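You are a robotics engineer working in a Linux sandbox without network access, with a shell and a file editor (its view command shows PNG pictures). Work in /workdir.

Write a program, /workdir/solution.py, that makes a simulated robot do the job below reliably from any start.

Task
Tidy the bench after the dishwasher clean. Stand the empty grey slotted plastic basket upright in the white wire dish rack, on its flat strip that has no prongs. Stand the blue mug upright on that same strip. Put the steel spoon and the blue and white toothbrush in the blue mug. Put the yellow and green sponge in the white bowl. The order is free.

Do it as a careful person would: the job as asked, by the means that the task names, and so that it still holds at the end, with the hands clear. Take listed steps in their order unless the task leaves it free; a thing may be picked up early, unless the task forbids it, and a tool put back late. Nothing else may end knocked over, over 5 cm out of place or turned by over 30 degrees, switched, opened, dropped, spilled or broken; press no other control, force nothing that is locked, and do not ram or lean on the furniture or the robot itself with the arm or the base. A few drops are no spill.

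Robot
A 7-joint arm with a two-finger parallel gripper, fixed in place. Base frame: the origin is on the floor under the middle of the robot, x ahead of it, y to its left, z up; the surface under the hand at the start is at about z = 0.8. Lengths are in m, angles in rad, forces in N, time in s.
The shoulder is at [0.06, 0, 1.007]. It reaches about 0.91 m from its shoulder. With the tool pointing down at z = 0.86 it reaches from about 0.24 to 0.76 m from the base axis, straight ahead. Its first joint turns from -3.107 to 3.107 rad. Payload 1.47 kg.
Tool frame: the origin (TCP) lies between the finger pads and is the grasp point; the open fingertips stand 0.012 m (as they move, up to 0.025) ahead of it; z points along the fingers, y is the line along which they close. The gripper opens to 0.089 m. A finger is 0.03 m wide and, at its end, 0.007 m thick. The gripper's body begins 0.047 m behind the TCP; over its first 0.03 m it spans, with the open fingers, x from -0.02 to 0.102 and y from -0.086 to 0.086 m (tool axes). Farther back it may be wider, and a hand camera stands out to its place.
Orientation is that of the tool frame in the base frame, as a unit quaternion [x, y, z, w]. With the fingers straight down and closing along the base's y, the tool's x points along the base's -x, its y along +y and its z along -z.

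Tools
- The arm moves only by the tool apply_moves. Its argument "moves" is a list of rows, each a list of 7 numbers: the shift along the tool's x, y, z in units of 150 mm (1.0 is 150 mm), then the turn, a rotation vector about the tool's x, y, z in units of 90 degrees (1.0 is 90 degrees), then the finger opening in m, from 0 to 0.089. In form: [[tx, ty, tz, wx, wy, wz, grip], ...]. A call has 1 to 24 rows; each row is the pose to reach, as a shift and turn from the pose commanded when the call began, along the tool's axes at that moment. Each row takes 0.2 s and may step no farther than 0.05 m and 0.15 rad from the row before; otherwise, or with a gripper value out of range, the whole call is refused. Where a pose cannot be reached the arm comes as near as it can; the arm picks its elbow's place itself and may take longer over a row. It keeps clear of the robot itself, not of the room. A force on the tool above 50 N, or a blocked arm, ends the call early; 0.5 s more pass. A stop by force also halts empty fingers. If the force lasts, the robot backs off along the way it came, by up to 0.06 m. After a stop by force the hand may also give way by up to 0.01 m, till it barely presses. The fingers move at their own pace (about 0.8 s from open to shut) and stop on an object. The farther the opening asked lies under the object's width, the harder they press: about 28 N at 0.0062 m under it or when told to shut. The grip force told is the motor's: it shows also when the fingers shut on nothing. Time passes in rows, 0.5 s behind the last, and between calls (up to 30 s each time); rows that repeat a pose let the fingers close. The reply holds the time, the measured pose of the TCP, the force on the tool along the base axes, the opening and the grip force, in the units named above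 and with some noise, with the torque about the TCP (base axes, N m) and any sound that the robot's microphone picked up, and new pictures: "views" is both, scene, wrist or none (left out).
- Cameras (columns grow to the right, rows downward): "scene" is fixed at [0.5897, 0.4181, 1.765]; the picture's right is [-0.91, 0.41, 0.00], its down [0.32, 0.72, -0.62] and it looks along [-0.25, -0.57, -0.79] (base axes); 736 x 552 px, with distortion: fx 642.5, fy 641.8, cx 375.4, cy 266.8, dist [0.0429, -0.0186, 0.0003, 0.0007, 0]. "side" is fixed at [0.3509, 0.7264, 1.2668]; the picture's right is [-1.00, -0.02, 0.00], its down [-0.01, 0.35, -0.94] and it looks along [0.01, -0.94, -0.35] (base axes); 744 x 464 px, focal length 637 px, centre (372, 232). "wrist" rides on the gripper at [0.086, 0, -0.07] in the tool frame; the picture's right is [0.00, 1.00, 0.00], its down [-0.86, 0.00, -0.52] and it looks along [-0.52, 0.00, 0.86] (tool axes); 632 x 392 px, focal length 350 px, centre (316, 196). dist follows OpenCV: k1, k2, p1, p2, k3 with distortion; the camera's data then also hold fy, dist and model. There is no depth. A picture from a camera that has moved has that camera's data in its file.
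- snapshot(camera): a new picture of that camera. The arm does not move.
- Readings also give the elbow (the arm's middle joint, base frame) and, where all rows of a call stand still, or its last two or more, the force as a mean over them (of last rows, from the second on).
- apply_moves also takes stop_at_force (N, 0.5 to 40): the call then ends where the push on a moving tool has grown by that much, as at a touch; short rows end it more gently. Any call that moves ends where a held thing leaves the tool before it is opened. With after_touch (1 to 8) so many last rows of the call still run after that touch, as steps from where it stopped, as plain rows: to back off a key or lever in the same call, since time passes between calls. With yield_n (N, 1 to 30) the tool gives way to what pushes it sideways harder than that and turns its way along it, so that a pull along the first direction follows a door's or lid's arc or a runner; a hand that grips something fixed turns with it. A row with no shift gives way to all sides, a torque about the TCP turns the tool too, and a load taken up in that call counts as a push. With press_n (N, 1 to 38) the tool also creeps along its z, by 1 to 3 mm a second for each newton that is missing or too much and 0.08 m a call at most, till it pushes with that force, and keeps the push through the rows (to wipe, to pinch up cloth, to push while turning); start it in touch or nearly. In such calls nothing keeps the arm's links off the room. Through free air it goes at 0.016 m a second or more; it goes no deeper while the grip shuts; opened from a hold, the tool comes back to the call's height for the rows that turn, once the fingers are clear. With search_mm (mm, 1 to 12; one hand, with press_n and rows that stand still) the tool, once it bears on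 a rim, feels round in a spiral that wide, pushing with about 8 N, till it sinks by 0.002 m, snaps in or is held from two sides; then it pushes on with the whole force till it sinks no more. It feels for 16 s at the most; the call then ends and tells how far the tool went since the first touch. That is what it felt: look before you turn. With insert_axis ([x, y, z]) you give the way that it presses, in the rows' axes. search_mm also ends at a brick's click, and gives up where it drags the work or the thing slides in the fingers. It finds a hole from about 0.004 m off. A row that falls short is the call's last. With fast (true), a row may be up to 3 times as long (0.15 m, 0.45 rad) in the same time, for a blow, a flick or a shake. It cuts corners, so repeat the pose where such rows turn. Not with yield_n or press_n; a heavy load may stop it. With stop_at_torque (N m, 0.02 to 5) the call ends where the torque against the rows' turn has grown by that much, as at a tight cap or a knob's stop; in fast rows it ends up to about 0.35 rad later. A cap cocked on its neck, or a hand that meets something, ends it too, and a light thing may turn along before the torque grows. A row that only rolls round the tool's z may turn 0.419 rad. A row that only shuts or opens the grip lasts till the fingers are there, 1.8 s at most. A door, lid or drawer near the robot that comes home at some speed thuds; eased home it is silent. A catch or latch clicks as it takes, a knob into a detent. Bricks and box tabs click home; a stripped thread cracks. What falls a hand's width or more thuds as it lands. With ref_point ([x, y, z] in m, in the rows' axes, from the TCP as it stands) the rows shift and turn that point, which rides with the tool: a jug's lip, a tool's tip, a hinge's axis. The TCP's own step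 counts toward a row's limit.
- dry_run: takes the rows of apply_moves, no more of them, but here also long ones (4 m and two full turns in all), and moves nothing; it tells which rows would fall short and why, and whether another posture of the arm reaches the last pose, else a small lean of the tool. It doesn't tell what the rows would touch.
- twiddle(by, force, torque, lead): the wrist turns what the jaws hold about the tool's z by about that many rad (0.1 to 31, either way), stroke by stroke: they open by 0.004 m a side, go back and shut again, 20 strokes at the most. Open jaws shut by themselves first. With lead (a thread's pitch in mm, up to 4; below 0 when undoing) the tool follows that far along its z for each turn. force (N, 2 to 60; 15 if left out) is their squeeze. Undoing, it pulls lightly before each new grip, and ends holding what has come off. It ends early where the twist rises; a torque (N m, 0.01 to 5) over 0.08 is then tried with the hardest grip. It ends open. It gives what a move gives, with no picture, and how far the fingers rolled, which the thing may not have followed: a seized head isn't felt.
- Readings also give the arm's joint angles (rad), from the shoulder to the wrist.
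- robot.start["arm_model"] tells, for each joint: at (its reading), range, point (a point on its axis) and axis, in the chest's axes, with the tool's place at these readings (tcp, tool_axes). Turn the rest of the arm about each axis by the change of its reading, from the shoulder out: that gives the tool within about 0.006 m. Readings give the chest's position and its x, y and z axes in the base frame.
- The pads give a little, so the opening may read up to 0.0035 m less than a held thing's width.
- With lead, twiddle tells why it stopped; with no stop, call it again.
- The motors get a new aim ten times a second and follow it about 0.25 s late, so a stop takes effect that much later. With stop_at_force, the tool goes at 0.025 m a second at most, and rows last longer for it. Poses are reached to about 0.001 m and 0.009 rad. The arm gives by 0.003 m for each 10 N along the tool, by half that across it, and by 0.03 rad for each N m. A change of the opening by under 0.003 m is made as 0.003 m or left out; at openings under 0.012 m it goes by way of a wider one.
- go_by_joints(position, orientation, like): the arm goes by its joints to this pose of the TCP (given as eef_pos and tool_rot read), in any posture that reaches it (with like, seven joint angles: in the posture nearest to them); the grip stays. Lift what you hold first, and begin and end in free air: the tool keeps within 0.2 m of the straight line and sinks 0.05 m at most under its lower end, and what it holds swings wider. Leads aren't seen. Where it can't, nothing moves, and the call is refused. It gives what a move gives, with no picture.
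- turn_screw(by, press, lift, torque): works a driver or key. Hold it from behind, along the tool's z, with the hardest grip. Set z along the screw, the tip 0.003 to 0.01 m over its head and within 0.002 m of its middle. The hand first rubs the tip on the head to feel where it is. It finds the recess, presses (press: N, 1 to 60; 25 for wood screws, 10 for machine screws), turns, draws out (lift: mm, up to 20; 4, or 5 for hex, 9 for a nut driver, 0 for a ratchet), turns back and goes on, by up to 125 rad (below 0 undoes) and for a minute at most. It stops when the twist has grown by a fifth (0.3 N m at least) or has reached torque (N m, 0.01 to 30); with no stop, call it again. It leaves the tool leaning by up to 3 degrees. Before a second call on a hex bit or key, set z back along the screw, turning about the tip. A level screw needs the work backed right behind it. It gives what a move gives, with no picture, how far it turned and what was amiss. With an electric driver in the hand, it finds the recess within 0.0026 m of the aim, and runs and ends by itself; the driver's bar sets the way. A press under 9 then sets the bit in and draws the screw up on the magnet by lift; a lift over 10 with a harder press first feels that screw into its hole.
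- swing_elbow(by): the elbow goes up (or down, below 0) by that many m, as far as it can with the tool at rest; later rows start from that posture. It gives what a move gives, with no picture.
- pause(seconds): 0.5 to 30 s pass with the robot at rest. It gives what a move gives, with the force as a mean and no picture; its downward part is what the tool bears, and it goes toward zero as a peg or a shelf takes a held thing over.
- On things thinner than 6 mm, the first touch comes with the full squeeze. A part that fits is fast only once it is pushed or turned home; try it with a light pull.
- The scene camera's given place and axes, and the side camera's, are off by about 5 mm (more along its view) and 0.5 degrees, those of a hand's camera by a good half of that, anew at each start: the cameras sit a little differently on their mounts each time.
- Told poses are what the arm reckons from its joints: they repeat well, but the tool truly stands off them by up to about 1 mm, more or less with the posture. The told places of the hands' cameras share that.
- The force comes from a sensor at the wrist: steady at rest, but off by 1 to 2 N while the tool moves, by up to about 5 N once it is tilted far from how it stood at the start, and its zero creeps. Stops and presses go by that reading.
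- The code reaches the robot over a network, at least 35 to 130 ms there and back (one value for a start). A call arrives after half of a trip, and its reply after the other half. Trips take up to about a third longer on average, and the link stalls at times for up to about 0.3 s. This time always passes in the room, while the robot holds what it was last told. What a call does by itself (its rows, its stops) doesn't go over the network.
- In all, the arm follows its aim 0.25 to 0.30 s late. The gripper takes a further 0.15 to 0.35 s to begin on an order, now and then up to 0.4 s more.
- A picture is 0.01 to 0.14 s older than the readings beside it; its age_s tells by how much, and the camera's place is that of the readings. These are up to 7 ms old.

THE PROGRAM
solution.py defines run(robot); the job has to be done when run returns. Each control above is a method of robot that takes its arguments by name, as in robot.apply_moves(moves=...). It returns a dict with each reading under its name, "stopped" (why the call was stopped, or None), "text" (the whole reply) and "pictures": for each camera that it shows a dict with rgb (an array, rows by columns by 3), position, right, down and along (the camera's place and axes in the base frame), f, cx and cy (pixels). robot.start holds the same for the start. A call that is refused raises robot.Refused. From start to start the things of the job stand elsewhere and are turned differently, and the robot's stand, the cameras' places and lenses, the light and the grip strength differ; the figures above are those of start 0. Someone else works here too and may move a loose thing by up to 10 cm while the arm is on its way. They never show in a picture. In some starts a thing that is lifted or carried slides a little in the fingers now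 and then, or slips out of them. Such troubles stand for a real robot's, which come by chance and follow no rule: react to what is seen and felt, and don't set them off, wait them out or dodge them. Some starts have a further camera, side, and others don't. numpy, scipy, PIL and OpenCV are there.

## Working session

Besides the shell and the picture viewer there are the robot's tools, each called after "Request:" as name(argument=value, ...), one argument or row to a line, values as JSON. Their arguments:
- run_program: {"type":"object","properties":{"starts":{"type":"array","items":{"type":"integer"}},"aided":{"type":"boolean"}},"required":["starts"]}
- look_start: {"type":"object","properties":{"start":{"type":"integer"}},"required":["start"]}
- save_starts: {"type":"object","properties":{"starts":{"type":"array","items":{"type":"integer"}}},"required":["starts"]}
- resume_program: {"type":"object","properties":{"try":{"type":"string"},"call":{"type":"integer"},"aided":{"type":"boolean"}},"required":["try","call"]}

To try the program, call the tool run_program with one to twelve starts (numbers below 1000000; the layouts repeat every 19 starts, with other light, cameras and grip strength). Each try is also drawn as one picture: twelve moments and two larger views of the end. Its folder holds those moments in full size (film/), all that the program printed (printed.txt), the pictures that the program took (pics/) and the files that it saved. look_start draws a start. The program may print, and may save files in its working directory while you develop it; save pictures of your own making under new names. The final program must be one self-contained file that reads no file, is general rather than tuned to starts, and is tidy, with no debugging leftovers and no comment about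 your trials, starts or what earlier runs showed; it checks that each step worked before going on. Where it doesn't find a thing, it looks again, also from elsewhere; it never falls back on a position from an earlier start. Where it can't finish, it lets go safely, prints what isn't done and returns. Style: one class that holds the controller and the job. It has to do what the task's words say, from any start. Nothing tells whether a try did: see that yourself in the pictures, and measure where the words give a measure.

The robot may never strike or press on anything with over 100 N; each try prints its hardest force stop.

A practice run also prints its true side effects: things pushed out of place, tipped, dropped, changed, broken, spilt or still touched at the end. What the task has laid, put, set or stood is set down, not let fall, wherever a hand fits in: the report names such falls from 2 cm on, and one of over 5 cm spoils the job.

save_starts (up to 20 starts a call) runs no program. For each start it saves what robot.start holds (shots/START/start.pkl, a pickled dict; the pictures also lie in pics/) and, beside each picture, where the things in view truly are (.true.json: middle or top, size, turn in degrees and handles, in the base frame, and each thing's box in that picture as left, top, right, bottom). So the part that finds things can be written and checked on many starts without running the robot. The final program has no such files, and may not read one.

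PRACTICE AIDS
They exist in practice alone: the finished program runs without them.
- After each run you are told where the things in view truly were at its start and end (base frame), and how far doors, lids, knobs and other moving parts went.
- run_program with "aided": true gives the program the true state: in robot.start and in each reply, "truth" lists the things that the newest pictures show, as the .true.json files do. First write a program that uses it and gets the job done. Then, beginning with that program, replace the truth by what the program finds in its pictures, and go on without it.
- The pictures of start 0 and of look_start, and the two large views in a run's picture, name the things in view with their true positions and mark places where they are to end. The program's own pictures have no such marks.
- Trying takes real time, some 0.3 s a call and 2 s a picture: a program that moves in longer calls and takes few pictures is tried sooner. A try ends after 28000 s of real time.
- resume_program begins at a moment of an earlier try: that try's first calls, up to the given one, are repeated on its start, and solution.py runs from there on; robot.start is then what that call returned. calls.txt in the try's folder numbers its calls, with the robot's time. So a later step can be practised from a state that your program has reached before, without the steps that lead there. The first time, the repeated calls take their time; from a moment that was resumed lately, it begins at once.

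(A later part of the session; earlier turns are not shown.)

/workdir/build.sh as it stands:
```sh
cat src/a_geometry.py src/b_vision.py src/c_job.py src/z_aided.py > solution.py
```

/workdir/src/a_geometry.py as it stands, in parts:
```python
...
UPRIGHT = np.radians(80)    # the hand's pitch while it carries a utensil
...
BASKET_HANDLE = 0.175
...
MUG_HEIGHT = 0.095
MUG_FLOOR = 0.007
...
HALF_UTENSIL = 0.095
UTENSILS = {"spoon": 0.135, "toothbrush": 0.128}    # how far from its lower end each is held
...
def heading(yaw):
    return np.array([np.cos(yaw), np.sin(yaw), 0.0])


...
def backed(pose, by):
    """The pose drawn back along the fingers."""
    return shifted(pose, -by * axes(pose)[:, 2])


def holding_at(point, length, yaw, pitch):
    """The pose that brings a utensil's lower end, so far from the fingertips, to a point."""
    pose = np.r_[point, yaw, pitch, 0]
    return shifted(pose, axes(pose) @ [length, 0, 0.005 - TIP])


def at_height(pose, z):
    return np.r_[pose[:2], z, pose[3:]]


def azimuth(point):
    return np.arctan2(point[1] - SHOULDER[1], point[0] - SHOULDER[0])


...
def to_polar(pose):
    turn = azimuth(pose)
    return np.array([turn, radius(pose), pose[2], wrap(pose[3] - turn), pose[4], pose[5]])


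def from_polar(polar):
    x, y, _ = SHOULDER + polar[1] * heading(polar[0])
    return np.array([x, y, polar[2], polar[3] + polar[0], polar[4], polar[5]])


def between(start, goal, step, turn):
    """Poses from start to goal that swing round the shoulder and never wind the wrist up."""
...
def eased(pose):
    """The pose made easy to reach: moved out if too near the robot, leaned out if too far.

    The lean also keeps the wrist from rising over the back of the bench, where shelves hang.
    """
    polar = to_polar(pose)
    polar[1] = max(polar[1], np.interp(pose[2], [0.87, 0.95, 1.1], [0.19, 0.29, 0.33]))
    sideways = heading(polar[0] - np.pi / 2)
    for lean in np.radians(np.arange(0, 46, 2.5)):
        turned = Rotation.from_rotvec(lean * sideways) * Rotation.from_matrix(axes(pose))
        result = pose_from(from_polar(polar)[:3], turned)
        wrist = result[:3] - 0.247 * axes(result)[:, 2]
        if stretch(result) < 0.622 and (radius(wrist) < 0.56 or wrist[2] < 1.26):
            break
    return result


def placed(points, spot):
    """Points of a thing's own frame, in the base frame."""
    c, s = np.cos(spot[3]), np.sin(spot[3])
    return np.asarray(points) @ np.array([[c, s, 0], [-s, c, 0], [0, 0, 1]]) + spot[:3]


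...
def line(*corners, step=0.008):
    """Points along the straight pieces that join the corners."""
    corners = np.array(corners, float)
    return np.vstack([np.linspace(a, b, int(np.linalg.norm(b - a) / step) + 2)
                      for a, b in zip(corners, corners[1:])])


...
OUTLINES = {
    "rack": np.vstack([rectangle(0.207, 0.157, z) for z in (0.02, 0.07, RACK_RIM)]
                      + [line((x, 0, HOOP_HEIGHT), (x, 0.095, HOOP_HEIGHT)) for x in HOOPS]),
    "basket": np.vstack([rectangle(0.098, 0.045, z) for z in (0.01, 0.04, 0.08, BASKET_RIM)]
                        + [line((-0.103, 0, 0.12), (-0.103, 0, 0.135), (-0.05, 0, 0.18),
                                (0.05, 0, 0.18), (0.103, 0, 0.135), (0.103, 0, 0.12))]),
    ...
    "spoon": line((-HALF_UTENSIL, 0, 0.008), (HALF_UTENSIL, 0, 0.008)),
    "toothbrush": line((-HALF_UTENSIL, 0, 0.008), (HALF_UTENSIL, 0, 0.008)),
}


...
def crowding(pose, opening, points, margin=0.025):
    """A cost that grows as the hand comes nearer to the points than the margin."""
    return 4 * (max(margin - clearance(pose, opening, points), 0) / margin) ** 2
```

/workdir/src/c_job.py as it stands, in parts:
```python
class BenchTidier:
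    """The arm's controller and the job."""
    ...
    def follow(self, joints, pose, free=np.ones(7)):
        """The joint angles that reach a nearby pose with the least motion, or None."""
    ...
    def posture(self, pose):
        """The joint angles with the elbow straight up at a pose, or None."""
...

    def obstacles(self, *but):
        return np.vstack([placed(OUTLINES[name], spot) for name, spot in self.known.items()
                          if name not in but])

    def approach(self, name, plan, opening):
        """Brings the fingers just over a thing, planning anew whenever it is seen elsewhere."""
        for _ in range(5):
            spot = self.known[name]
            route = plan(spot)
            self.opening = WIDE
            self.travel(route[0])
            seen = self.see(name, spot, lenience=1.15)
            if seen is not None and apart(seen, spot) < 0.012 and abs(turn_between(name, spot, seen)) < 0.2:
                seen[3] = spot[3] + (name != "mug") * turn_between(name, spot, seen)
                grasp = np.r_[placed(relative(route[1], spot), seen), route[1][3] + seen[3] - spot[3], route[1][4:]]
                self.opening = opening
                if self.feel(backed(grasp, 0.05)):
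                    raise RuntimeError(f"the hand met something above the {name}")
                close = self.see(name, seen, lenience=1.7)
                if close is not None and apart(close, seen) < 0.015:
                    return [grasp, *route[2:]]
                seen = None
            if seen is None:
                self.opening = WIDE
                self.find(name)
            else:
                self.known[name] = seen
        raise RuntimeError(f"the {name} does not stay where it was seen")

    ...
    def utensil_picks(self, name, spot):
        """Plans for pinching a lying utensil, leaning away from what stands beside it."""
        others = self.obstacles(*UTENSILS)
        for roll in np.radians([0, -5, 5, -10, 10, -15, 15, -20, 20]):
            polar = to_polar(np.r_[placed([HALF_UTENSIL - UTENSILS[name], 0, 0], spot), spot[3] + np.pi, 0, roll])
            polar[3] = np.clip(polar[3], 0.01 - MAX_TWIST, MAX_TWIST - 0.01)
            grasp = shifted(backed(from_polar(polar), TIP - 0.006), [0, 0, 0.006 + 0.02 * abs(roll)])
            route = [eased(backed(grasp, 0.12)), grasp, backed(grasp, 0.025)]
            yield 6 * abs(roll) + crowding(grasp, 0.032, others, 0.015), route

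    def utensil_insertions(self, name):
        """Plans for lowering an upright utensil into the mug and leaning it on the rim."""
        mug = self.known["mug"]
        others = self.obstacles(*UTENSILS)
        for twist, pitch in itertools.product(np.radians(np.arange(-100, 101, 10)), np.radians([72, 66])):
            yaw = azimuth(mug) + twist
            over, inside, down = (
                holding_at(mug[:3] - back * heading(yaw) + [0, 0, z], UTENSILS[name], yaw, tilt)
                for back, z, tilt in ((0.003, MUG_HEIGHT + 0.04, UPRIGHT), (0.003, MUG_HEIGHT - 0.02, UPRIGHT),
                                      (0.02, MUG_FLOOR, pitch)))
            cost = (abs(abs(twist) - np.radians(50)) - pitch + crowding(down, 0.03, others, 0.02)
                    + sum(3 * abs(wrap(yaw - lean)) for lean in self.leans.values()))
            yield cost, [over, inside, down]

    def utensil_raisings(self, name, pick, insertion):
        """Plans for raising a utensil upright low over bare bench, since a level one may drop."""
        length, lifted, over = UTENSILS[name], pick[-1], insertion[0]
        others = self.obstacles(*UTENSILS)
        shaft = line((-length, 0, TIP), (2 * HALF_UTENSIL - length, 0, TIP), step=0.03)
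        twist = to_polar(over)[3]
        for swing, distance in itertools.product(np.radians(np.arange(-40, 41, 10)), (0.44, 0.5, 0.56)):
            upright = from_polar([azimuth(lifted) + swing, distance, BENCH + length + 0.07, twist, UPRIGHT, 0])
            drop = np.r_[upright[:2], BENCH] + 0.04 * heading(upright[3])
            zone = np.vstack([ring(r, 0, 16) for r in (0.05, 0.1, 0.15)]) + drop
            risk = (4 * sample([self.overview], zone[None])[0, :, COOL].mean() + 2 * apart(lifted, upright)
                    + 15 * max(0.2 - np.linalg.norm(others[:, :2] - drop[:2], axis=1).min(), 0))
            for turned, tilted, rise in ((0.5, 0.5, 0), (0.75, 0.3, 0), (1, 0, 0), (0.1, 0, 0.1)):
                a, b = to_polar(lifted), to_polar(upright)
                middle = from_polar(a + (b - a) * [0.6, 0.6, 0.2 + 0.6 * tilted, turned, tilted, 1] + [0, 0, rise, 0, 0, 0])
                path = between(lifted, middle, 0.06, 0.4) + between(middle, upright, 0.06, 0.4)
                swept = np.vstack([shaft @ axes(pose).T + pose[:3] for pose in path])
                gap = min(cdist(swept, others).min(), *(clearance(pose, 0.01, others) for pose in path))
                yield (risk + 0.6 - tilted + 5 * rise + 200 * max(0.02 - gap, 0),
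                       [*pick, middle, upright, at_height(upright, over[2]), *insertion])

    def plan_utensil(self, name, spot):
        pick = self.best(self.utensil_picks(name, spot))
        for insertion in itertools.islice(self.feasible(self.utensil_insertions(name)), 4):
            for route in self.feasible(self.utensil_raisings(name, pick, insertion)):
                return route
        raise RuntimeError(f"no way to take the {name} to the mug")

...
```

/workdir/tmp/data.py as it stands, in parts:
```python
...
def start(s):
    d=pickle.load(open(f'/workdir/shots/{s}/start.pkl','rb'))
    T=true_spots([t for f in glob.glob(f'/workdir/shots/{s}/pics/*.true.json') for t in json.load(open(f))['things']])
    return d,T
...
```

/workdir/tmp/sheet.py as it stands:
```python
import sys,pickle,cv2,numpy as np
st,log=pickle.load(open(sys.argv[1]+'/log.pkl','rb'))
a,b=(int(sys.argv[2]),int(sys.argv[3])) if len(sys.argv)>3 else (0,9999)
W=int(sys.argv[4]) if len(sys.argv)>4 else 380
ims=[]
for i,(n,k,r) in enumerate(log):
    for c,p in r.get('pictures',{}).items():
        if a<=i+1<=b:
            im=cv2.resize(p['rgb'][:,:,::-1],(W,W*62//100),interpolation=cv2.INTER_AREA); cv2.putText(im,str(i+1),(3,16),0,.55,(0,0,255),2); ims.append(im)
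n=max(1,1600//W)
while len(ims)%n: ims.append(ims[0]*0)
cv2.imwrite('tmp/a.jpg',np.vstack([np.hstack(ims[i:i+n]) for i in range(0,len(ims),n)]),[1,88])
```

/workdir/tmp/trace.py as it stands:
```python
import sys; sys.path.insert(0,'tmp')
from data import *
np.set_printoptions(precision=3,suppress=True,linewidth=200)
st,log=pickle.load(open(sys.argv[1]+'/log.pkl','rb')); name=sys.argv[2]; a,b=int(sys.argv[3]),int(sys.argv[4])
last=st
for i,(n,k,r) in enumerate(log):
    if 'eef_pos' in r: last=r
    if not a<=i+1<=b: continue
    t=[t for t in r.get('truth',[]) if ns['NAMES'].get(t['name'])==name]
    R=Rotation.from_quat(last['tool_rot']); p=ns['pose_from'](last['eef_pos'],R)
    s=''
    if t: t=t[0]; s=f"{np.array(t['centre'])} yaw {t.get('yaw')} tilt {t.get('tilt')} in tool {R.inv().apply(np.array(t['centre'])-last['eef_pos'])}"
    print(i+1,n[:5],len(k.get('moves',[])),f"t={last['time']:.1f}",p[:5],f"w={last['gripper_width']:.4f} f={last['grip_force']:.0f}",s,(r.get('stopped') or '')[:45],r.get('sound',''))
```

```bash
cd /workdir && python3 - <<'EOF'
p='src/c_job.py'; s=open(p).read()
def sub(a,b,new):
    global s
    i=s.index(a); j=s.index(b,i); s=s[:i]+new+s[j:]
def rep(a,b):
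    global s
    assert s.count(a)==1,(a,s.count(a)); s=s.replace(a,b)
sub('    def obstacles(','    def approach(','''    def obstacles(self, *but):
        """Points on the outlines of all things of the job but these."""
        points = [placed(OUTLINES[name], spot) for name, spot in self.known.items() if name not in but]
        if "mug" in self.known and "mug" not in but:
            points += [placed(OUTLINES["leaning"], [*self.known["mug"][:3], yaw]) for yaw in self.leans.values()]
        return np.vstack(points)

''')
sub('    def utensil_insertions(','    def utensil_raisings(','''    def utensil_insertions(self, name, pick):
        """Plans for lowering an upright utensil into the mug and leaning it on the rim."""
        mug = self.known["mug"]
        others = self.obstacles(*UTENSILS)
        for twist, pitch in itertools.product(np.radians(np.arange(-100, 101, 10)), np.radians([72, 66])):
            yaw = azimuth(mug) + twist
            route = [holding_at(mug[:3] - back * heading(yaw) + [0, 0, z], UTENSILS[name], yaw, tilt)
                     for back, z, tilt in ((0.003, BASKET_HANDLE + 0.035, UPRIGHT), (0.003, MUG_HEIGHT + 0.04, UPRIGHT),
                                           (0.003, MUG_HEIGHT - 0.02, UPRIGHT), (0.02, MUG_FLOOR, pitch))]
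            cost = abs(abs(twist) - np.radians(50)) + 0.2 * abs(twist - to_polar(pick[-1])[3]) - pitch
            yield cost + crowding(route[-1], 0.035, others, 0.02), route

''')
rep("length, lifted, over = UTENSILS[name], pick[-1], insertion[0]","length, lifted, above = UTENSILS[name], pick[-1], insertion[0]")
rep("twist = to_polar(over)[3]","twist = to_polar(above)[3]")
rep("at_height(upright, over[2])","at_height(upright, above[2])")
rep("self.utensil_insertions(name))","self.utensil_insertions(name, pick))")
open(p,'w').write(s)
p='src/a_geometry.py'; s=open(p).read()
rep('''    "toothbrush": line((-HALF_UTENSIL, 0, 0.008), (HALF_UTENSIL, 0, 0.008)),
''','''    "toothbrush": line((-HALF_UTENSIL, 0, 0.008), (HALF_UTENSIL, 0, 0.008)),
    "leaning": line((0.075, -0.03, 0.165), (0.035, 0, MUG_HEIGHT), (0.075, 0.03, 0.165)),
''')
open(p,'w').write(s)
EOF
sh build.sh; python3 tmp/plantest.py; python3 - <<'EOF'
import sys,pickle; sys.path.insert(0,'/workdir')
from solution import *
np.set_printoptions(precision=2,suppress=True,linewidth=200)
class R: pass
r=R(); r.start=pickle.load(open('shots/16/start.pkl','rb')); j=BenchTidier(r)
print(r.start['arm_model']['range'])
for rr in (.18,.2,.23,.26):
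  for tw in (-75,0,75,150):
    g=from_polar([-.5,rr,.825,np.radians(tw),0,0]); h=eased(backed(g,.12)); q=j.posture(h); qs=[]
    for p in between(h,g,.03,.2):
        q=None if q is None else j.follow(q,p)
    print(rr,tw,j.posture(h),q,j.posture(g))
EOF
```

```text
0 mug 20 spoon (-44 0.38 0.83 -140 0 0)(-20 0.41 0.93 -95 40 0)(-4 0.44 1.01 -50 80 0)>-50,17 tooth (-34 0.34 0.83 7 0 0)(-16 0.40 0.88 -50 0 0)(-4 0.44 1.00 -50 80 0)>-50,17 2.9s
1 mug 20 spoon (15 0.45 0.83 -154 0 0)(39 0.48 0.93 -102 40 0)(55 0.50 1.01 -50 80 0)>-50,26 tooth (25 0.39 0.83 -69 0 0)(43 0.45 0.92 -59 40 0)(55 0.50 1.00 -50 80 0)>-50,20 2.9s
2 mug 19 spoon (18 0.49 0.83 -157 0 0)(36 0.50 0.93 -104 40 0)(48 0.50 1.01 -50 80 0)>-50,26 tooth (30 0.47 0.83 41 0 0)(42 0.52 0.91 -27 24 0)(50 0.56 1.00 -50 80 0)>-50,20 3.4s
3 mug 20 spoon (21 0.42 0.83 -160 0 0)(39 0.43 0.93 -105 40 0)(51 0.44 1.01 -50 80 0)>-50,25 tooth (52 0.53 0.83 15 0 0)(58 0.51 0.91 -34 24 0)(62 0.50 1.00 -50 80 0)>-50,20 3.0s
4 mug 20 spoon (-53 0.45 0.83 -131 0 0)(-29 0.44 0.93 -85 40 0)(-13 0.44 1.01 -40 80 0)>-40,22 tooth (-35 0.32 0.83 46 0 0)(-11 0.43 0.88 -40 0 0)(5 0.50 1.00 -40 80 0)>-40,20 3.3s
5 mug 20 spoon (-49 0.41 0.83 -135 0 0)(-25 0.43 0.93 -87 40 0)(-9 0.44 1.01 -40 80 0)>-40,25 tooth (-36 0.36 0.83 55 0 0)(-12 0.48 0.88 -40 0 0)(4 0.56 1.00 -40 80 0)>-40,20 2.9s
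6 mug 20 spoon (15 0.45 0.83 -154 0 0)(39 0.51 0.93 -102 40 0)(55 0.56 1.01 -50 80 0)>-50,26 tooth (23 0.41 0.83 38 0 0)(41 0.50 0.91 -28 24 0)(53 0.56 1.00 -50 80 0)>-50,20 3.1s
7 mug 20 spoon (12 0.40 0.83 -151 0 0)(36 0.42 0.93 -100 40 0)(52 0.44 1.01 -50 80 0)>-50,26 tooth (25 0.30 0.83 -164 0 0)(43 0.38 0.92 -107 40 0)(55 0.44 1.00 -50 80 0)>-50,20 3.1s
8 mug 20 spoon (-44 0.38 0.83 -140 0 0)(-20 0.41 0.93 -95 40 0)(-4 0.44 1.01 -50 80 0)>-50,17 tooth (-14 0.25 0.83 101 0 0)(-2 0.44 0.88 -50 0 0)(6 0.56 1.00 -50 80 0)>-50,17 3.5s
9 mug 19 spoon (21 0.42 0.83 -160 0 0)(45 0.47 0.93 -105 40 0)(61 0.50 1.01 -50 80 0)>-50,25 tooth (10 0.37 0.83 -51 0 0)(34 0.41 0.92 -51 40 0)(50 0.44 1.00 -50 80 0)>-50,20 2.9s
10 mug 20 spoon (10 0.47 0.83 -149 0 0)(22 0.45 0.93 -100 40 0)(30 0.44 1.01 -50 80 0)>-50,26 tooth (30 0.32 0.83 104 0 0)(48 0.43 0.88 -50 0 0)(60 0.50 1.00 -50 80 0)>-50,20 3.8s
11 mug 20 spoon (10 0.47 0.83 -149 0 0)(34 0.52 0.93 -100 40 0)(50 0.56 1.01 -50 80 0)>-50,26 tooth (51 0.51 0.83 82 0 0)(57 0.50 0.91 -17 24 0)(61 0.50 1.00 -50 80 0)>-50,20 3.2s
12 mug 19 spoon (-50 0.42 0.83 -130 0 0)(-26 0.43 0.93 -85 40 0)(-10 0.44 1.01 -40 80 0)>-40,25 tooth (-34 0.41 0.83 35 0 0)(-10 0.50 0.91 -21 24 0)(6 0.56 1.00 -40 80 0)>-40,20 3.0s
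13 mug 20 spoon (24 0.47 0.83 -163 0 0)(36 0.45 0.93 -106 40 0)(44 0.44 1.01 -50 80 0)>-50,22 tooth (42 0.40 0.83 -89 0 0)(54 0.50 0.92 -70 40 0)(62 0.56 1.00 -50 80 0)>-50,20 3.2s
14 mug 19 spoon (1 0.46 0.83 -140 0 0)(25 0.45 0.93 -95 40 0)(41 0.44 1.01 -50 80 0)>-50,19 tooth (21 0.43 0.83 24 0 0)(33 0.44 0.91 -32 24 0)(41 0.44 1.00 -50 80 0)>-50,19 3.2s
15 mug 24 spoon (15 0.33 0.83 161 0 0)(27 0.40 0.93 100 40 0)(35 0.44 1.01 40 80 0)>40,17 tooth (37 0.29 0.83 -123 0 0)(37 0.45 0.88 40 0 0)(37 0.56 1.00 40 80 0)>40,17 3.8s
16 mug 20 spoon (-44 0.38 0.83 -140 0 0)(-20 0.41 0.93 -95 40 0)(-4 0.44 1.01 -50 80 0)>-50,17 tooth (-33 0.23 0.83 -75 0 -5)(-9 0.39 0.92 -62 40 0)(7 0.50 1.00 -50 80 0)>-50,17 3.1s
17 mug 20 spoon (-38 0.34 0.83 -146 0 0)(-14 0.40 0.93 -98 40 0)(2 0.44 1.01 -50 80 0)>-50,21 tooth (-31 0.31 0.83 22 0 0)(-7 0.42 0.88 -50 0 0)(9 0.50 1.00 -50 80 0)>-50,20 3.0s
18 mug 19 spoon (-49 0.41 0.83 -135 0 0)(-25 0.43 0.93 -87 40 0)(-9 0.44 1.01 -40 80 0)>-40,25 tooth (-24 0.28 0.83 38 0 0)(-6 0.41 0.88 -40 0 0)(6 0.50 1.00 -40 80 0)>-40,20 3.3s
[[-3.05433, 3.05433], [-2.02458, 2.05949], [-3.05433, 3.05433], [-0.05236, 3.15905], [-3.05433, 3.05433], [-1.65806, 3.10669], [-3.05433, 3.05433]]
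0.18 -75 [-0.5  -0.64  0.    2.67 -0.    1.12  1.31] [-0.5  -1.    0.    3.2  -0.    0.94  1.31] [-0.5  -1.01  0.    3.2  -0.    0.95  1.31]
0.18 0 [-0.5  -0.64  0.    2.67 -0.    1.12  0.  ] [-0.5  -1.    0.    3.2  -0.    0.94  0.  ] [-0.5  -1.01  0.    3.2  -0.    0.95  0.  ]
0.18 75 [-0.5  -0.64  0.    2.67 -0.    1.12 -1.31] [-0.5  -1.    0.    3.2  -0.    0.94 -1.31] [-0.5  -1.01  0.    3.2  -0.    0.95 -1.31]
0.18 150 [-0.5  -0.64  0.    2.67 -0.    1.12 -2.62] [-0.5  -1.    0.    3.2  -0.    0.94 -2.62] [-0.5  -1.01  0.    3.2  -0.    0.95 -2.62]
0.2 -75 [-0.5  -0.64  0.    2.67 -0.    1.12  1.31] [-0.5  -0.84 -0.    3.14 -0.    0.85  1.31] [-0.5  -0.84  0.    3.14 -0.    0.84  1.31]
0.2 0 [-0.5  -0.64  0.    2.67 -0.    1.12  0.  ] [-0.5  -0.84  0.    3.14 -0.    0.85  0.  ] [-0.5  -0.84  0.    3.14 -0.    0.84  0.  ]
0.2 75 [-0.5  -0.64  0.    2.67 -0.    1.12 -1.31] [-0.5  -0.85  0.    3.14 -0.    0.85 -1.31] [-0.5  -0.84  0.    3.14 -0.    0.84 -1.31]
0.2 150 [-0.5  -0.64  0.    2.67 -0.    1.12 -2.62] [-0.5  -0.85  0.    3.14 -0.    0.85 -2.62] [-0.5  -0.84  0.    3.14 -0.    0.84 -2.62]
0.23 -75 [-0.5  -0.64  0.    2.67 -0.    1.12  1.31] [-0.5  -0.65 -0.    3.05 -0.    0.75  1.31] [-0.5  -0.64  0.    3.05 -0.    0.74  1.31]
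0.23 0 [-0.5  -0.64  0.    2.67 -0.    1.12  0.  ] [-0.5  -0.65  0.    3.05 -0.    0.75  0.  ] [-0.5  -0.64  0.    3.05 -0.    0.74  0.  ]
0.23 75 [-0.5  -0.64  0.    2.67 -0.    1.12 -1.31] [-0.5  -0.65  0.    3.05 -0.    0.75 -1.31] [-0.5  -0.64  0.    3.05 -0.    0.74 -1.31]
0.23 150 [-0.5  -0.64  0.    2.67 -0.    1.12 -2.62] [-0.5  -0.65  0.    3.05 -0.    0.75 -2.62] [-0.5  -0.64  0.    3.05 -0.    0.74 -2.62]
0.26 -75 [-0.5  -0.64  0.    2.67 -0.    1.12  1.31] [-0.5  -0.5  -0.    2.96 -0.    0.68  1.31] [-0.5  -0.49  0.    2.95 -0.    0.68  1.31]
0.26 0 [-0.5  -0.64  0.    2.67 -0.    1.12  0.  ] [-0.5  -0.5  -0.    2.96 -0.    0.68  0.  ] [-0.5  -0.49  0.    2.95 -0.    0.68  0.  ]
0.26 75 [-0.5  -0.64  0.    2.67 -0.    1.12 -1.31] [-0.5  -0.5  -0.    2.96 -0.    0.68 -1.31] [-0.5  -0.49  0.    2.95 -0.    0.68 -1.31]
0.26 150 [-0.5  -0.64  0.    2.67 -0.    1.12 -2.62] [-0.5  -0.5  -0.    2.96 -0.    0.68 -2.62] [-0.5  -0.49  0.    2.95 -0.    0.68 -2.62]
```

```bash
cd /workdir && python3 - <<'EOF'
p='src/a_geometry.py'; s=open(p).read()
a="np.interp(pose[2], [0.87, 0.95, 1.1], [0.19, 0.29, 0.33])"; assert a in s
s=s.replace(a,"np.interp(pose[2], [0.83, 0.87, 0.95, 1.1], [0.22, 0.26, 0.29, 0.33])"); open(p,'w').write(s)
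p='src/c_job.py'; s=open(p).read()
a="grasp, backed(grasp, 0.025)]"; assert a in s
s=s.replace(a,"grasp, eased(backed(grasp, 0.02))]"); open(p,'w').write(s)
EOF
sh build.sh; python3 tmp/plantest.py | sed -n '17p'
```

```text
16 mug 20 spoon (-44 0.38 0.83 -140 0 0)(-20 0.41 0.93 -95 40 0)(-4 0.44 1.01 -50 80 0)>-50,17 tooth (-34 0.23 0.83 -74 0 0)(-10 0.39 0.92 -62 40 0)(6 0.50 1.00 -50 80 0)>-50,17 2.2s
```

Request:
run_program(
  starts=[1,8,10,13,15,16,17,18],
  aided=true,
)

```text
start 1: the program ran to its end; ended at 288 s after 158 calls; force stops 0; side effects: none; picture: runs/007_start1/film.png
truly, at the start (base frame, m): cutlery basket middle [0.587, 0.302, 0.891], turned -50.0 degrees; drainer top [0.761, -0.044, 0.824], turned -45.0 degrees; used mug middle [0.22, 0.321, 0.847], turned -85.0 degrees; spoon middle [0.52, 0.144, 0.809], turned 41.0 degrees; toothbrush middle [0.386, 0.184, 0.808], turned -44.0 degrees; sponge middle [0.534, 0.523, 0.816]; used cereal bowl middle [0.726, 0.466, 0.834], turned -45.0 degrees
truly, at the end (base frame, m): cutlery basket middle [0.79, -0.071, 0.915], turned -135.0 degrees; drainer top [0.761, -0.044, 0.824], turned -45.0 degrees; used mug middle [0.678, 0.051, 0.871], turned -24.0 degrees; spoon middle [0.671, 0.033, 0.907], turned 117.0 degrees; toothbrush middle [0.673, 0.054, 0.918], turned -42.0 degrees; sponge middle [0.72, 0.462, 0.842]; used cereal bowl middle [0.726, 0.466, 0.834], turned -45.0 degrees
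truly, parts that move: kitchen scale tare button slides from 0 (shut) to 2 (open) mm: -0 at the start, -0 to -0 on the way, -0 at the end; spray bottle trigger turns from 0 (shut) to 20 (open) degrees: -0 at the start, -0 to -0 on the way, -0 at the end; left bench drawer slides from 0 (shut) to 420 (open) mm: 0 at the start, 0 to 0 on the way, 0 at the end; right bench drawer slides from 0 (shut) to 420 (open) mm: 0 at the start, 0 to 0 on the way, 0 at the end

start 8: the program ran to its end; ended at 290 s after 161 calls; force stops 0; side effects: none; picture: runs/007_start8/film.png
truly, at the start (base frame, m): cutlery basket middle [0.529, -0.202, 0.891], turned -95.0 degrees; drainer top [0.407, -0.57, 0.824], turned -90.0 degrees; used mug middle [0.461, -0.054, 0.847], turned -162.0 degrees; spoon middle [0.369, -0.266, 0.809], turned -4.0 degrees; toothbrush middle [0.303, -0.094, 0.808], turned 87.0 degrees; sponge middle [0.607, -0.067, 0.816]; used cereal bowl middle [0.741, -0.22, 0.834], turned 178.0 degrees
truly, at the end (base frame, m): cutlery basket middle [0.407, -0.61, 0.915], turned -180.0 degrees; drainer top [0.407, -0.57, 0.824], turned -90.0 degrees; used mug middle [0.413, -0.442, 0.871], turned -69.0 degrees; spoon middle [0.394, -0.45, 0.907], turned 70.0 degrees; toothbrush middle [0.404, -0.436, 0.918], turned -100.0 degrees; sponge middle [0.74, -0.218, 0.841]; used cereal bowl middle [0.741, -0.22, 0.834], turned 178.0 degrees; measuring cup middle [0.574, 0.157, 0.828], turned -125.0 degrees; lid middle [0.87, -0.1, 1.027], turned -90.0 degrees; mug middle [0.83, -0.15, 1.427], turned -140.0 degrees
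truly, parts that move: spray bottle trigger turns from 0 (shut) to 20 (open) degrees: -0 at the start, -0 to -0 on the way, -0 at the end; kitchen scale tare button slides from 0 (shut) to 2 (open) mm: -0 at the start, -0 to -0 on the way, -0 at the end; left bench drawer slides from 0 (shut) to 420 (open) mm: 0 at the start, 0 to 0 on the way, 0 at the end; right bench drawer slides from 0 (shut) to 420 (open) mm: 0 at the start, 0 to 0 on the way, 0 at the end

start 10: the program ran to its end; ended at 276 s after 156 calls; force stops 0; side effects: none; picture: runs/007_start10/film.png
truly, at the start (base frame, m): cutlery basket middle [0.623, 0.267, 0.891], turned -50.0 degrees; drainer top [0.797, -0.08, 0.824], turned -45.0 degrees; used mug middle [0.347, 0.303, 0.847], turned -154.0 degrees; spoon middle [0.555, 0.109, 0.809], turned 41.0 degrees; toothbrush middle [0.355, 0.136, 0.808], turned 134.0 degrees; sponge middle [0.538, 0.388, 0.816]; used cereal bowl middle [0.747, 0.439, 0.834], turned -133.0 degrees
truly, at the end (base frame, m): cutlery basket middle [0.824, -0.103, 0.915], turned -134.0 degrees; drainer top [0.797, -0.08, 0.824], turned -45.0 degrees; used mug middle [0.713, 0.018, 0.871], turned -24.0 degrees; spoon middle [0.724, 0.024, 0.908], turned 161.0 degrees; toothbrush middle [0.693, 0.001, 0.915], turned -64.0 degrees; sponge middle [0.744, 0.441, 0.841]; used cereal bowl middle [0.747, 0.439, 0.834], turned -133.0 degrees
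truly, parts that move: spray bottle trigger turns from 0 (shut) to 20 (open) degrees: -0 at the start, -0 to -0 on the way, -0 at the end; kitchen scale tare button slides from 0 (shut) to 2 (open) mm: -0 at the start, -0 to -0 on the way, -0 at the end; left bench drawer slides from 0 (shut) to 420 (open) mm: 0 at the start, 0 to 0 on the way, 0 at the end

start 13: the program ran to its end; ended at 679 s after 427 calls; force stops 0; side effects: none; picture: runs/007_start13/film.png
truly, at the start (base frame, m): cutlery basket middle [0.587, 0.373, 0.891], turned -50.0 degrees; drainer top [0.761, 0.026, 0.824], turned -45.0 degrees; used mug middle [0.404, 0.409, 0.847], turned 4.0 degrees; spoon middle [0.52, 0.215, 0.809], turned 41.0 degrees; toothbrush middle [0.336, 0.296, 0.808], turned -47.0 degrees; sponge middle [0.541, 0.533, 0.816]; used cereal bowl middle [0.728, 0.502, 0.834], turned -45.0 degrees
truly, at the end (base frame, m): cutlery basket middle [0.776, 0.017, 0.915], turned -143.0 degrees; used mug middle [0.679, 0.125, 0.871], turned -7.0 degrees; spoon middle [0.561, 0.271, 0.81], turned 163.0 degrees; toothbrush middle [0.676, 0.114, 0.912], turned -39.0 degrees; sponge middle [0.726, 0.503, 0.841]; used cereal bowl middle [0.728, 0.502, 0.834], turned -45.0 degrees
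truly, parts that move: kitchen scale tare button slides from 0 (shut) to 2 (open) mm: -0 at the start, -0 to -0 on the way, -0 at the end; spray bottle trigger turns from 0 (shut) to 20 (open) degrees: -0 at the start, -0 to -0 on the way, -0 at the end; left bench drawer slides from 0 (shut) to 420 (open) mm: 0 at the start, 0 to 0 on the way, 0 at the end; right bench drawer slides from 0 (shut) to 420 (open) mm: 0 at the start, 0 to 0 on the way, 0 at the end

start 15: the program ran to its end; ended at 380 s after 205 calls; force stops 0; side effects: none; picture: runs/007_start15/film.png
truly, at the start (base frame, m): cutlery basket middle [0.579, 0.148, 0.891], turned -95.0 degrees; drainer top [0.47, -0.228, 0.824], turned -86.0 degrees; used mug middle [0.435, 0.449, 0.847], turned 96.0 degrees; spoon middle [0.419, 0.084, 0.809], turned -4.0 degrees; toothbrush middle [0.29, 0.211, 0.808], turned -86.0 degrees; sponge middle [0.556, 0.332, 0.816]; used cereal bowl middle [0.77, 0.14, 0.834], turned -90.0 degrees; dish rack middle [0.553, -0.222, 0.863], turned -86.0 degrees
truly, at the end (base frame, m): cutlery basket middle [0.465, -0.165, 0.915], turned -176.0 degrees; drainer top [0.47, -0.228, 0.824], turned -86.0 degrees; used mug middle [0.489, -0.332, 0.871], turned 53.0 degrees; spoon middle [0.505, -0.34, 0.907], turned -175.0 degrees; toothbrush middle [0.489, -0.345, 0.918], turned 4.0 degrees; sponge middle [0.767, 0.143, 0.841]; used cereal bowl middle [0.77, 0.14, 0.834], turned -90.0 degrees; dish rack middle [0.553, -0.222, 0.863], turned -86.0 degrees
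truly, parts that move: kitchen scale tare button slides from 0 (shut) to 2 (open) mm: -0 at the start, -0 to -0 on the way, -0 at the end; spray bottle trigger turns from 0 (shut) to 20 (open) degrees: -0 at the start, -0 to -0 on the way, -0 at the end; left bench drawer slides from 0 (shut) to 420 (open) mm: 0 at the start, 0 to 0 on the way, 0 at the end; right bench drawer slides from 0 (shut) to 420 (open) mm: 0 at the start, 0 to 0 on the way, 0 at the end

start 16: the program ran to its end; ended at 1243 s after 844 calls; force stops 0; side effects: none; picture: runs/007_start16/film.png
truly, at the start (base frame, m): cutlery basket middle [0.529, -0.202, 0.891], turned -95.0 degrees; drainer top [0.407, -0.57, 0.824], turned -90.0 degrees; used mug middle [0.368, -0.001, 0.847], turned -108.0 degrees; spoon middle [0.369, -0.266, 0.809], turned -4.0 degrees; toothbrush middle [0.259, -0.094, 0.808], turned -108.0 degrees; sponge middle [0.741, 0.001, 0.816]; used cereal bowl middle [0.72, -0.21, 0.834], turned -90.0 degrees
truly, at the end (base frame, m): cutlery basket middle [0.408, -0.613, 0.915], turned 180.0 degrees; drainer top [0.407, -0.57, 0.824], turned -90.0 degrees; used mug middle [0.417, -0.446, 0.871], turned -65.0 degrees; spoon middle [0.448, -0.252, 0.81], turned 91.0 degrees; toothbrush middle [0.408, -0.45, 0.912], turned -103.0 degrees; sponge middle [0.741, 0.001, 0.816]; used cereal bowl middle [0.72, -0.21, 0.834], turned -90.0 degrees; measuring cup middle [0.574, 0.157, 0.828], turned -125.0 degrees; lid middle [0.87, -0.1, 1.027], turned -90.0 degrees
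truly, parts that move: kitchen scale tare button slides from 0 (shut) to 2 (open) mm: -0 at the start, -0 to -0 on the way, -0 at the end; spray bottle trigger turns from 0 (shut) to 20 (open) degrees: -0 at the start, -0 to -0 on the way, -0 at the end; left bench drawer slides from 0 (shut) to 420 (open) mm: 0 at the start, 0 to 0 on the way, 0 at the end; right bench drawer slides from 0 (shut) to 420 (open) mm: 0 at the start, 0 to 0 on the way, 0 at the end

start 17: the program ran to its end; ended at 309 s after 174 calls; force stops 0; side effects: none; picture: runs/007_start17/film.png
truly, at the start (base frame, m): cutlery basket middle [0.529, -0.152, 0.891], turned -95.0 degrees; drainer top [0.407, -0.52, 0.824], turned -90.0 degrees; used mug middle [0.296, -0.049, 0.847], turned -98.0 degrees; spoon middle [0.369, -0.216, 0.809], turned -4.0 degrees; toothbrush middle [0.296, -0.154, 0.808], turned -9.0 degrees; sponge middle [0.628, 0.037, 0.816]; used cereal bowl middle [0.72, -0.16, 0.834], turned -90.0 degrees
truly, at the end (base frame, m): cutlery basket middle [0.404, -0.563, 0.915], turned 180.0 degrees; drainer top [0.407, -0.52, 0.824], turned -90.0 degrees; used mug middle [0.414, -0.395, 0.871], turned -63.0 degrees; spoon middle [0.397, -0.405, 0.907], turned 78.0 degrees; toothbrush middle [0.425, -0.394, 0.916], turned -71.0 degrees; sponge middle [0.718, -0.161, 0.841]; used cereal bowl middle [0.72, -0.16, 0.834], turned -90.0 degrees; lid middle [0.87, -0.05, 1.027], turned -90.0 degrees; mug middle [0.83, -0.1, 1.427], turned -140.0 degrees; measuring cup middle [0.574, 0.207, 0.828], turned -125.0 degrees
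truly, parts that move: kitchen scale tare button slides from 0 (shut) to 2 (open) mm: -0 at the start, -0 to -0 on the way, -0 at the end; spray bottle trigger turns from 0 (shut) to 20 (open) degrees: -0 at the start, -0 to -0 on the way, -0 at the end; left bench drawer slides from 0 (shut) to 420 (open) mm: 0 at the start, 0 to 0 on the way, 0 at the end; right bench drawer slides from 0 (shut) to 420 (open) mm: 0 at the start, 0 to 0 on the way, 0 at the end

start 18: the program ran to its end; ended at 282 s after 157 calls; force stops 0; side effects: none; picture: runs/007_start18/film.png
truly, at the start (base frame, m): cutlery basket middle [0.529, -0.252, 0.891], turned -95.0 degrees; drainer top [0.407, -0.62, 0.824], turned -90.0 degrees; used mug middle [0.352, 0.038, 0.847], turned 55.0 degrees; spoon middle [0.369, -0.316, 0.809], turned -4.0 degrees; toothbrush middle [0.288, -0.123, 0.808], turned 14.0 degrees; sponge middle [0.581, -0.067, 0.816]; used cereal bowl middle [0.72, -0.26, 0.834], turned -90.0 degrees
truly, at the end (base frame, m): cutlery basket middle [0.402, -0.665, 0.915], turned -179.0 degrees; drainer top [0.407, -0.62, 0.824], turned -90.0 degrees; used mug middle [0.413, -0.49, 0.871], turned -54.0 degrees; spoon middle [0.392, -0.5, 0.907], turned 74.0 degrees; toothbrush middle [0.4, -0.484, 0.92], turned -95.0 degrees; sponge middle [0.719, -0.26, 0.841]; used cereal bowl middle [0.72, -0.26, 0.834], turned -90.0 degrees; measuring cup middle [0.574, 0.107, 0.828], turned -125.0 degrees
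truly, parts that move: kitchen scale tare button slides from 0 (shut) to 2 (open) mm: -0 at the start, -0 to -0 on the way, -0 at the end; spray bottle trigger turns from 0 (shut) to 20 (open) degrees: -0 at the start, -0 to -0 on the way, -0 at the end; left bench drawer slides from 0 (shut) to 420 (open) mm: 0 at the start, 0 to 0 on the way, 0 at the end; right bench drawer slides from 0 (shut) to 420 (open) mm: 0 at the start, 0 to 0 on the way, 0 at the end
```

```bash
cd /workdir; for s in 13 15 16 17; do echo == $s; grep -E 'TROUBLE|Not done' runs/007_start$s/debug.txt | cut -c1-150 | head -14; done; python3 tmp/inhand.py 'runs/007_*'
```

```text
== 13
[15 t=36] TROUBLE the basket slipped from the fingers | stopped in row 24: the held thing left the tool; the commanded pose is now the measured one [ 
[101 t=186] TROUBLE the spoon slipped from the fingers | stopped in row 7: the held thing left the tool; the commanded pose is now the measured one [ 
[121 t=214] TROUBLE the fingers met something beside the spoon | stopped in row 8: the force on the tool changed by as much as was asked; the commande
[145 t=250] TROUBLE the fingers met something beside the spoon | stopped in row 7: the force on the tool changed by as much as was asked; the commande
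[169 t=286] TROUBLE the fingers met something beside the spoon | stopped in row 8: the force on the tool changed by as much as was asked; the commande
[193 t=322] TROUBLE the fingers met something beside the spoon | stopped in row 7: the force on the tool changed by as much as was asked; the commande
[278 t=454] TROUBLE the fingers met something beside the spoon | stopped in row 7: the force on the tool changed by as much as was asked; the commande
[318 t=516] TROUBLE the fingers met something beside the spoon | stopped in row 7: the force on the tool changed by as much as was asked; the commande
[359 t=578] TROUBLE the fingers met something beside the spoon | stopped in row 7: the force on the tool changed by as much as was asked; the commande
[391 t=627] TROUBLE the fingers met something beside the spoon | stopped in row 6: the force on the tool changed by as much as was asked; the commande
[415 t=665] TROUBLE the fingers met something beside the spoon | stopped in row 7: the force on the tool changed by as much as was asked; the commande
Not done: the spoon in the mug (the fingers met something beside the spoon).
== 15
[35 t=70] TROUBLE the basket does not stay where it was seen | None [ 0.534  0.137  1.101  0.285  0.542 -0.   ]
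== 16
[42 t=74] TROUBLE the mug does not stay where it was seen | None [ 0.387 -0.017  0.998  0.387 -0.004 -0.001]
[64 t=103] TROUBLE the mug does not stay where it was seen | None [ 0.388 -0.017  0.997  0.38   0.002 -0.002]
[103 t=168] TROUBLE the fingers met something beside the sponge | stopped in row 11: the force on the tool changed by as much as was asked; the comman
[119 t=188] TROUBLE the fingers met something beside the sponge | stopped in row 10: the force on the tool changed by as much as was asked; the comman
[135 t=210] TROUBLE the fingers met something beside the sponge | stopped in row 10: the force on the tool changed by as much as was asked; the comman
[151 t=232] TROUBLE the fingers met something beside the sponge | stopped in row 10: the force on the tool changed by as much as was asked; the comman
[167 t=255] TROUBLE the fingers met something beside the sponge | stopped in row 10: the force on the tool changed by as much as was asked; the comman
[197 t=302] TROUBLE the spoon slipped from the fingers | stopped in row 10: the held thing left the tool; the commanded pose is now the measured one [
[252 t=383] TROUBLE the spoon does not stay where it was seen | None [ 0.416 -0.238  1.1   -0.593  0.544  0.001]
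[302 t=457] TROUBLE the spoon does not stay where it was seen | None [ 0.414 -0.24   1.1   -0.6    0.543  0.005]
[352 t=531] TROUBLE the spoon does not stay where it was seen | None [ 0.416 -0.238  1.1   -0.591  0.531 -0.001]
[404 t=608] TROUBLE the spoon does not stay where it was seen | None [ 0.416 -0.237  1.1   -0.589  0.542 -0.003]
[429 t=642] TROUBLE the toothbrush slipped from the fingers | stopped in row 5: the held thing left the tool; the commanded pose is now the measured o
[451 t=675] TROUBLE the toothbrush slipped from the fingers | stopped in row 5: the held thing left the tool; the commanded pose is now the measured o
== 17
[90 t=169] TROUBLE the spoon slipped from the fingers | stopped in row 6: the held thing left the tool; the commanded pose is now the measured one [ 0
runs/007_start1
runs/007_start10 
   basket [15] +5s [-2.  5. -1.] w10 
   spoon [90] +5s [-35.   4.  18.] w4
runs/007_start13 
   basket SLIP [15] +6s z=1.13 None 
   spoon SLIP [101] +8s z=1.17 thud
runs/007_start15
runs/007_start16 
   spoon SLIP [197] +8s z=1.17 thud 
   toothbrush SLIP [429] +2s z=0.88 None 
   toothbrush SLIP [451] +1s z=0.89 None
runs/007_start17 
   basket [16] +5s [-2.  1.  4.] w10 
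   sponge [60] +4s [ 0. -0.  4.] w43 [63] +11s [ 1. -0. -4.] w44 
   spoon SLIP [90] +2s z=0.88 None
runs/007_start18
runs/007_start8
```

```bash
cd /workdir && python3 tmp/trace.py runs/007_start13 basket 13 20 | cut -c1-175; python3 tmp/trace.py runs/007_start13 spoon 99 103| cut -c1-175; python3 tmp/trace.py runs/007_start16 spoon 195 198| cut -c1-175; python3 tmp/trace.py runs/007_start10 spoon 89 96| cut -c1-175; sed -n '/t=186\] TROUBLE/,/t=214\] TROUBLE/p' runs/007_start13/debug.txt | cut -c1-130; python3 tmp/sheet.py runs/007_start13 102 123 400
```

```text
13 apply 11 t=28.5 [0.588 0.373 0.971 0.697 0.431] w=0.0600 f=0 [0.587 0.373 0.891] yaw -50.0 tilt 0 in tool [-0.034  0.     0.073]  
14 apply 3 t=30.5 [0.587 0.373 0.972 0.699 0.433] w=0.0095 f=28 [0.587 0.373 0.891] yaw -50.0 tilt 0 in tool [-0.034  0.001  0.074]  
15 apply 24 t=36.0 [ 0.745  0.044  1.132 -0.93   0.624] w=0.0000 f=23 [0.771 0.023 0.915] yaw -142.0 tilt 0 in tool [-0.1    0.046  0.19 ] stopped in row 24: the held thing le
16 snaps 0 t=36.0 [ 0.745  0.044  1.132 -0.93   0.624] w=0.0000 f=23 [0.771 0.023 0.915] yaw -142.0 tilt 0 in tool [-0.1    0.046  0.19 ]  
17 apply 3 t=37.8 [ 0.745  0.044  1.132 -0.929  0.623] w=0.0248 f=0 [0.771 0.023 0.915] yaw -142.0 tilt 0 in tool [-0.1    0.047  0.19 ]  
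18 apply 7 t=39.8 [ 0.722  0.055  1.223 -0.929  0.623] w=0.0248 f=0 [0.771 0.023 0.915] yaw -142.0 tilt 0 in tool [-0.135  0.06   0.277]  
19 apply 3 t=42.0 [ 0.722  0.055  1.223 -0.93   0.624] w=0.0885 f=0 [0.771 0.023 0.915] yaw -142.0 tilt 0 in tool [-0.135  0.06   0.277]  
20 apply 16 t=45.8 [0.551 0.348 1.101 0.62  0.543] w=0.0885 f=0 [0.771 0.023 0.915] yaw -142.0 tilt 0 in tool [-0.105  0.392  0.155]  
99 apply 3 t=178.4 [ 0.494  0.192  0.826 -2.373  0.003] w=0.0107 f=27 [0.52  0.215 0.809] yaw 41.0 tilt 14 in tool [-0.035 -0.002  0.017]  
100 apply 24 t=184.0 [ 0.378  0.303  1.088 -0.12   1.396] w=0.0107 f=28 [0.389 0.303 1.052] yaw 158.0 tilt 81 in tool [-0.034 -0.001  0.017]  
101 apply 16 t=185.9 [ 0.456  0.282  1.171 -0.256  1.397] w=0.0000 f=21 [0.562 0.268 0.807] yaw 164.0 tilt 167 in tool [-0.34  -0.012  0.168] stopped in row 7: the held thing 
102 snaps 0 t=185.9 [ 0.456  0.282  1.171 -0.256  1.397] w=0.0000 f=21 [0.562 0.271 0.809] yaw 162.0 tilt 165 in tool [-0.338 -0.015  0.167]  
103 apply 3 t=187.8 [ 0.456  0.282  1.171 -0.248  1.397] w=0.0248 f=0 [0.561 0.271 0.81 ] yaw 163.0 tilt 177 in tool [-0.338 -0.015  0.166]  
195 apply 3 t=293.8 [ 0.327 -0.263  0.827  3.072 -0.002] w=0.0112 f=26 [ 0.369 -0.265  0.809] yaw -5.0 tilt 14 in tool [-0.042  0.     0.018]  
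196 apply 24 t=299.1 [ 0.499 -0.033  1.058 -0.763  1.394] w=0.0112 f=26 [ 0.508 -0.039  1.016] yaw 123.0 tilt 82 in tool [-0.04  -0.002  0.018]  
197 apply 20 t=301.7 [ 0.51  -0.176  1.17  -1.058  1.393] w=0.0000 f=20 [ 0.448 -0.253  0.808] yaw 92.0 tilt 172 in tool [-0.35   0.091  0.101] stopped in row 10: the held thi
198 snaps 0 t=301.7 [ 0.51  -0.176  1.17  -1.058  1.393] w=0.0000 f=20 [ 0.448 -0.253  0.808] yaw 92.0 tilt 172 in tool [-0.35   0.091  0.101]  
89 apply 3 t=164.7 [ 0.528  0.085  0.826 -2.41   0.004] w=0.0108 f=28 [0.555 0.109 0.809] yaw 41.0 tilt 14 in tool [-0.036 -0.     0.017]  
90 apply 24 t=170.1 [ 0.437  0.223  1.116 -0.363  1.398] w=0.0036 f=26 [0.457 0.213 1.04 ] yaw 94.0 tilt 93 in tool [-0.071  0.004  0.035]  
91 apply 15 t=174.4 [ 0.697  0.03   1.171 -0.82   1.4  ] w=0.0036 f=25 [0.71  0.012 1.094] yaw 66.0 tilt 93 in tool [-0.072  0.003  0.035]  
92 snaps 0 t=174.4 [ 0.697  0.03   1.171 -0.82   1.4  ] w=0.0036 f=25 [0.71  0.012 1.094] yaw 66.0 tilt 93 in tool [-0.072  0.003  0.035]  
93 apply 3 t=175.9 [ 0.687  0.041  1.098 -0.822  1.393] w=0.0036 f=26 [0.699 0.023 1.021] yaw 72.0 tilt 93 in tool [-0.072  0.003  0.034]  
94 apply 12 t=178.9 [ 0.687  0.041  1.038 -0.813  1.389] w=0.0036 f=26 [0.699 0.023 0.962] yaw 75.0 tilt 93 in tool [-0.071  0.003  0.034]  
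95 apply 14 t=181.4 [ 0.689  0.039  1.003 -0.847  1.313] w=0.0036 f=25 [0.698 0.025 0.925] yaw 106.0 tilt 93 in tool [-0.071  0.003  0.036] stopped in row 10: the force on the
96 apply 3 t=183.0 [ 0.689  0.04   1.003 -0.843  1.314] w=0.0348 f=0 [0.73  0.022 0.913] yaw 163.0 tilt 62 in tool [-0.077 -0.018  0.062]  
[101 t=186] TROUBLE the spoon slipped from the fingers | stopped in row 7: the held thing left the tool; the commanded pose is now
[108 t=196] match mug 0.13 0.74 [0.662 0.124 0.824 6.141] err 4mm -1deg z=1.10
[111 t=199] match spoon 0.13 0.66 [0.568 0.269 0.8   2.855] err 7mm 1deg z=1.10
[112 t=199] match spoon 0.7 0.88 [0.554 0.278 0.8   2.832] err 11mm -1deg z=1.10
[115 t=203] match spoon 0.13 0.70 [0.57  0.269 0.8   2.827] err 9mm -1deg z=1.10
[118 t=208] match spoon 0.13 0.70 [0.566 0.268 0.8   2.822] err 5mm -1deg z=0.94
[119 t=212] feel None False [-0.    -0.    -0.001] [0.1, 0.0, 0.2] 0.0315
[120 t=212] match spoon 0.13 0.46 [0.566 0.268 0.8   2.822] err 6mm -1deg z=0.87
[121 t=214] feel None True [ 0.001 -0.001  0.019] [0.7, -1.2, 2.0] 0.0315
[121 t=214] TROUBLE the fingers met something beside the spoon | stopped in row 8: the force on the tool changed by as much as was
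```

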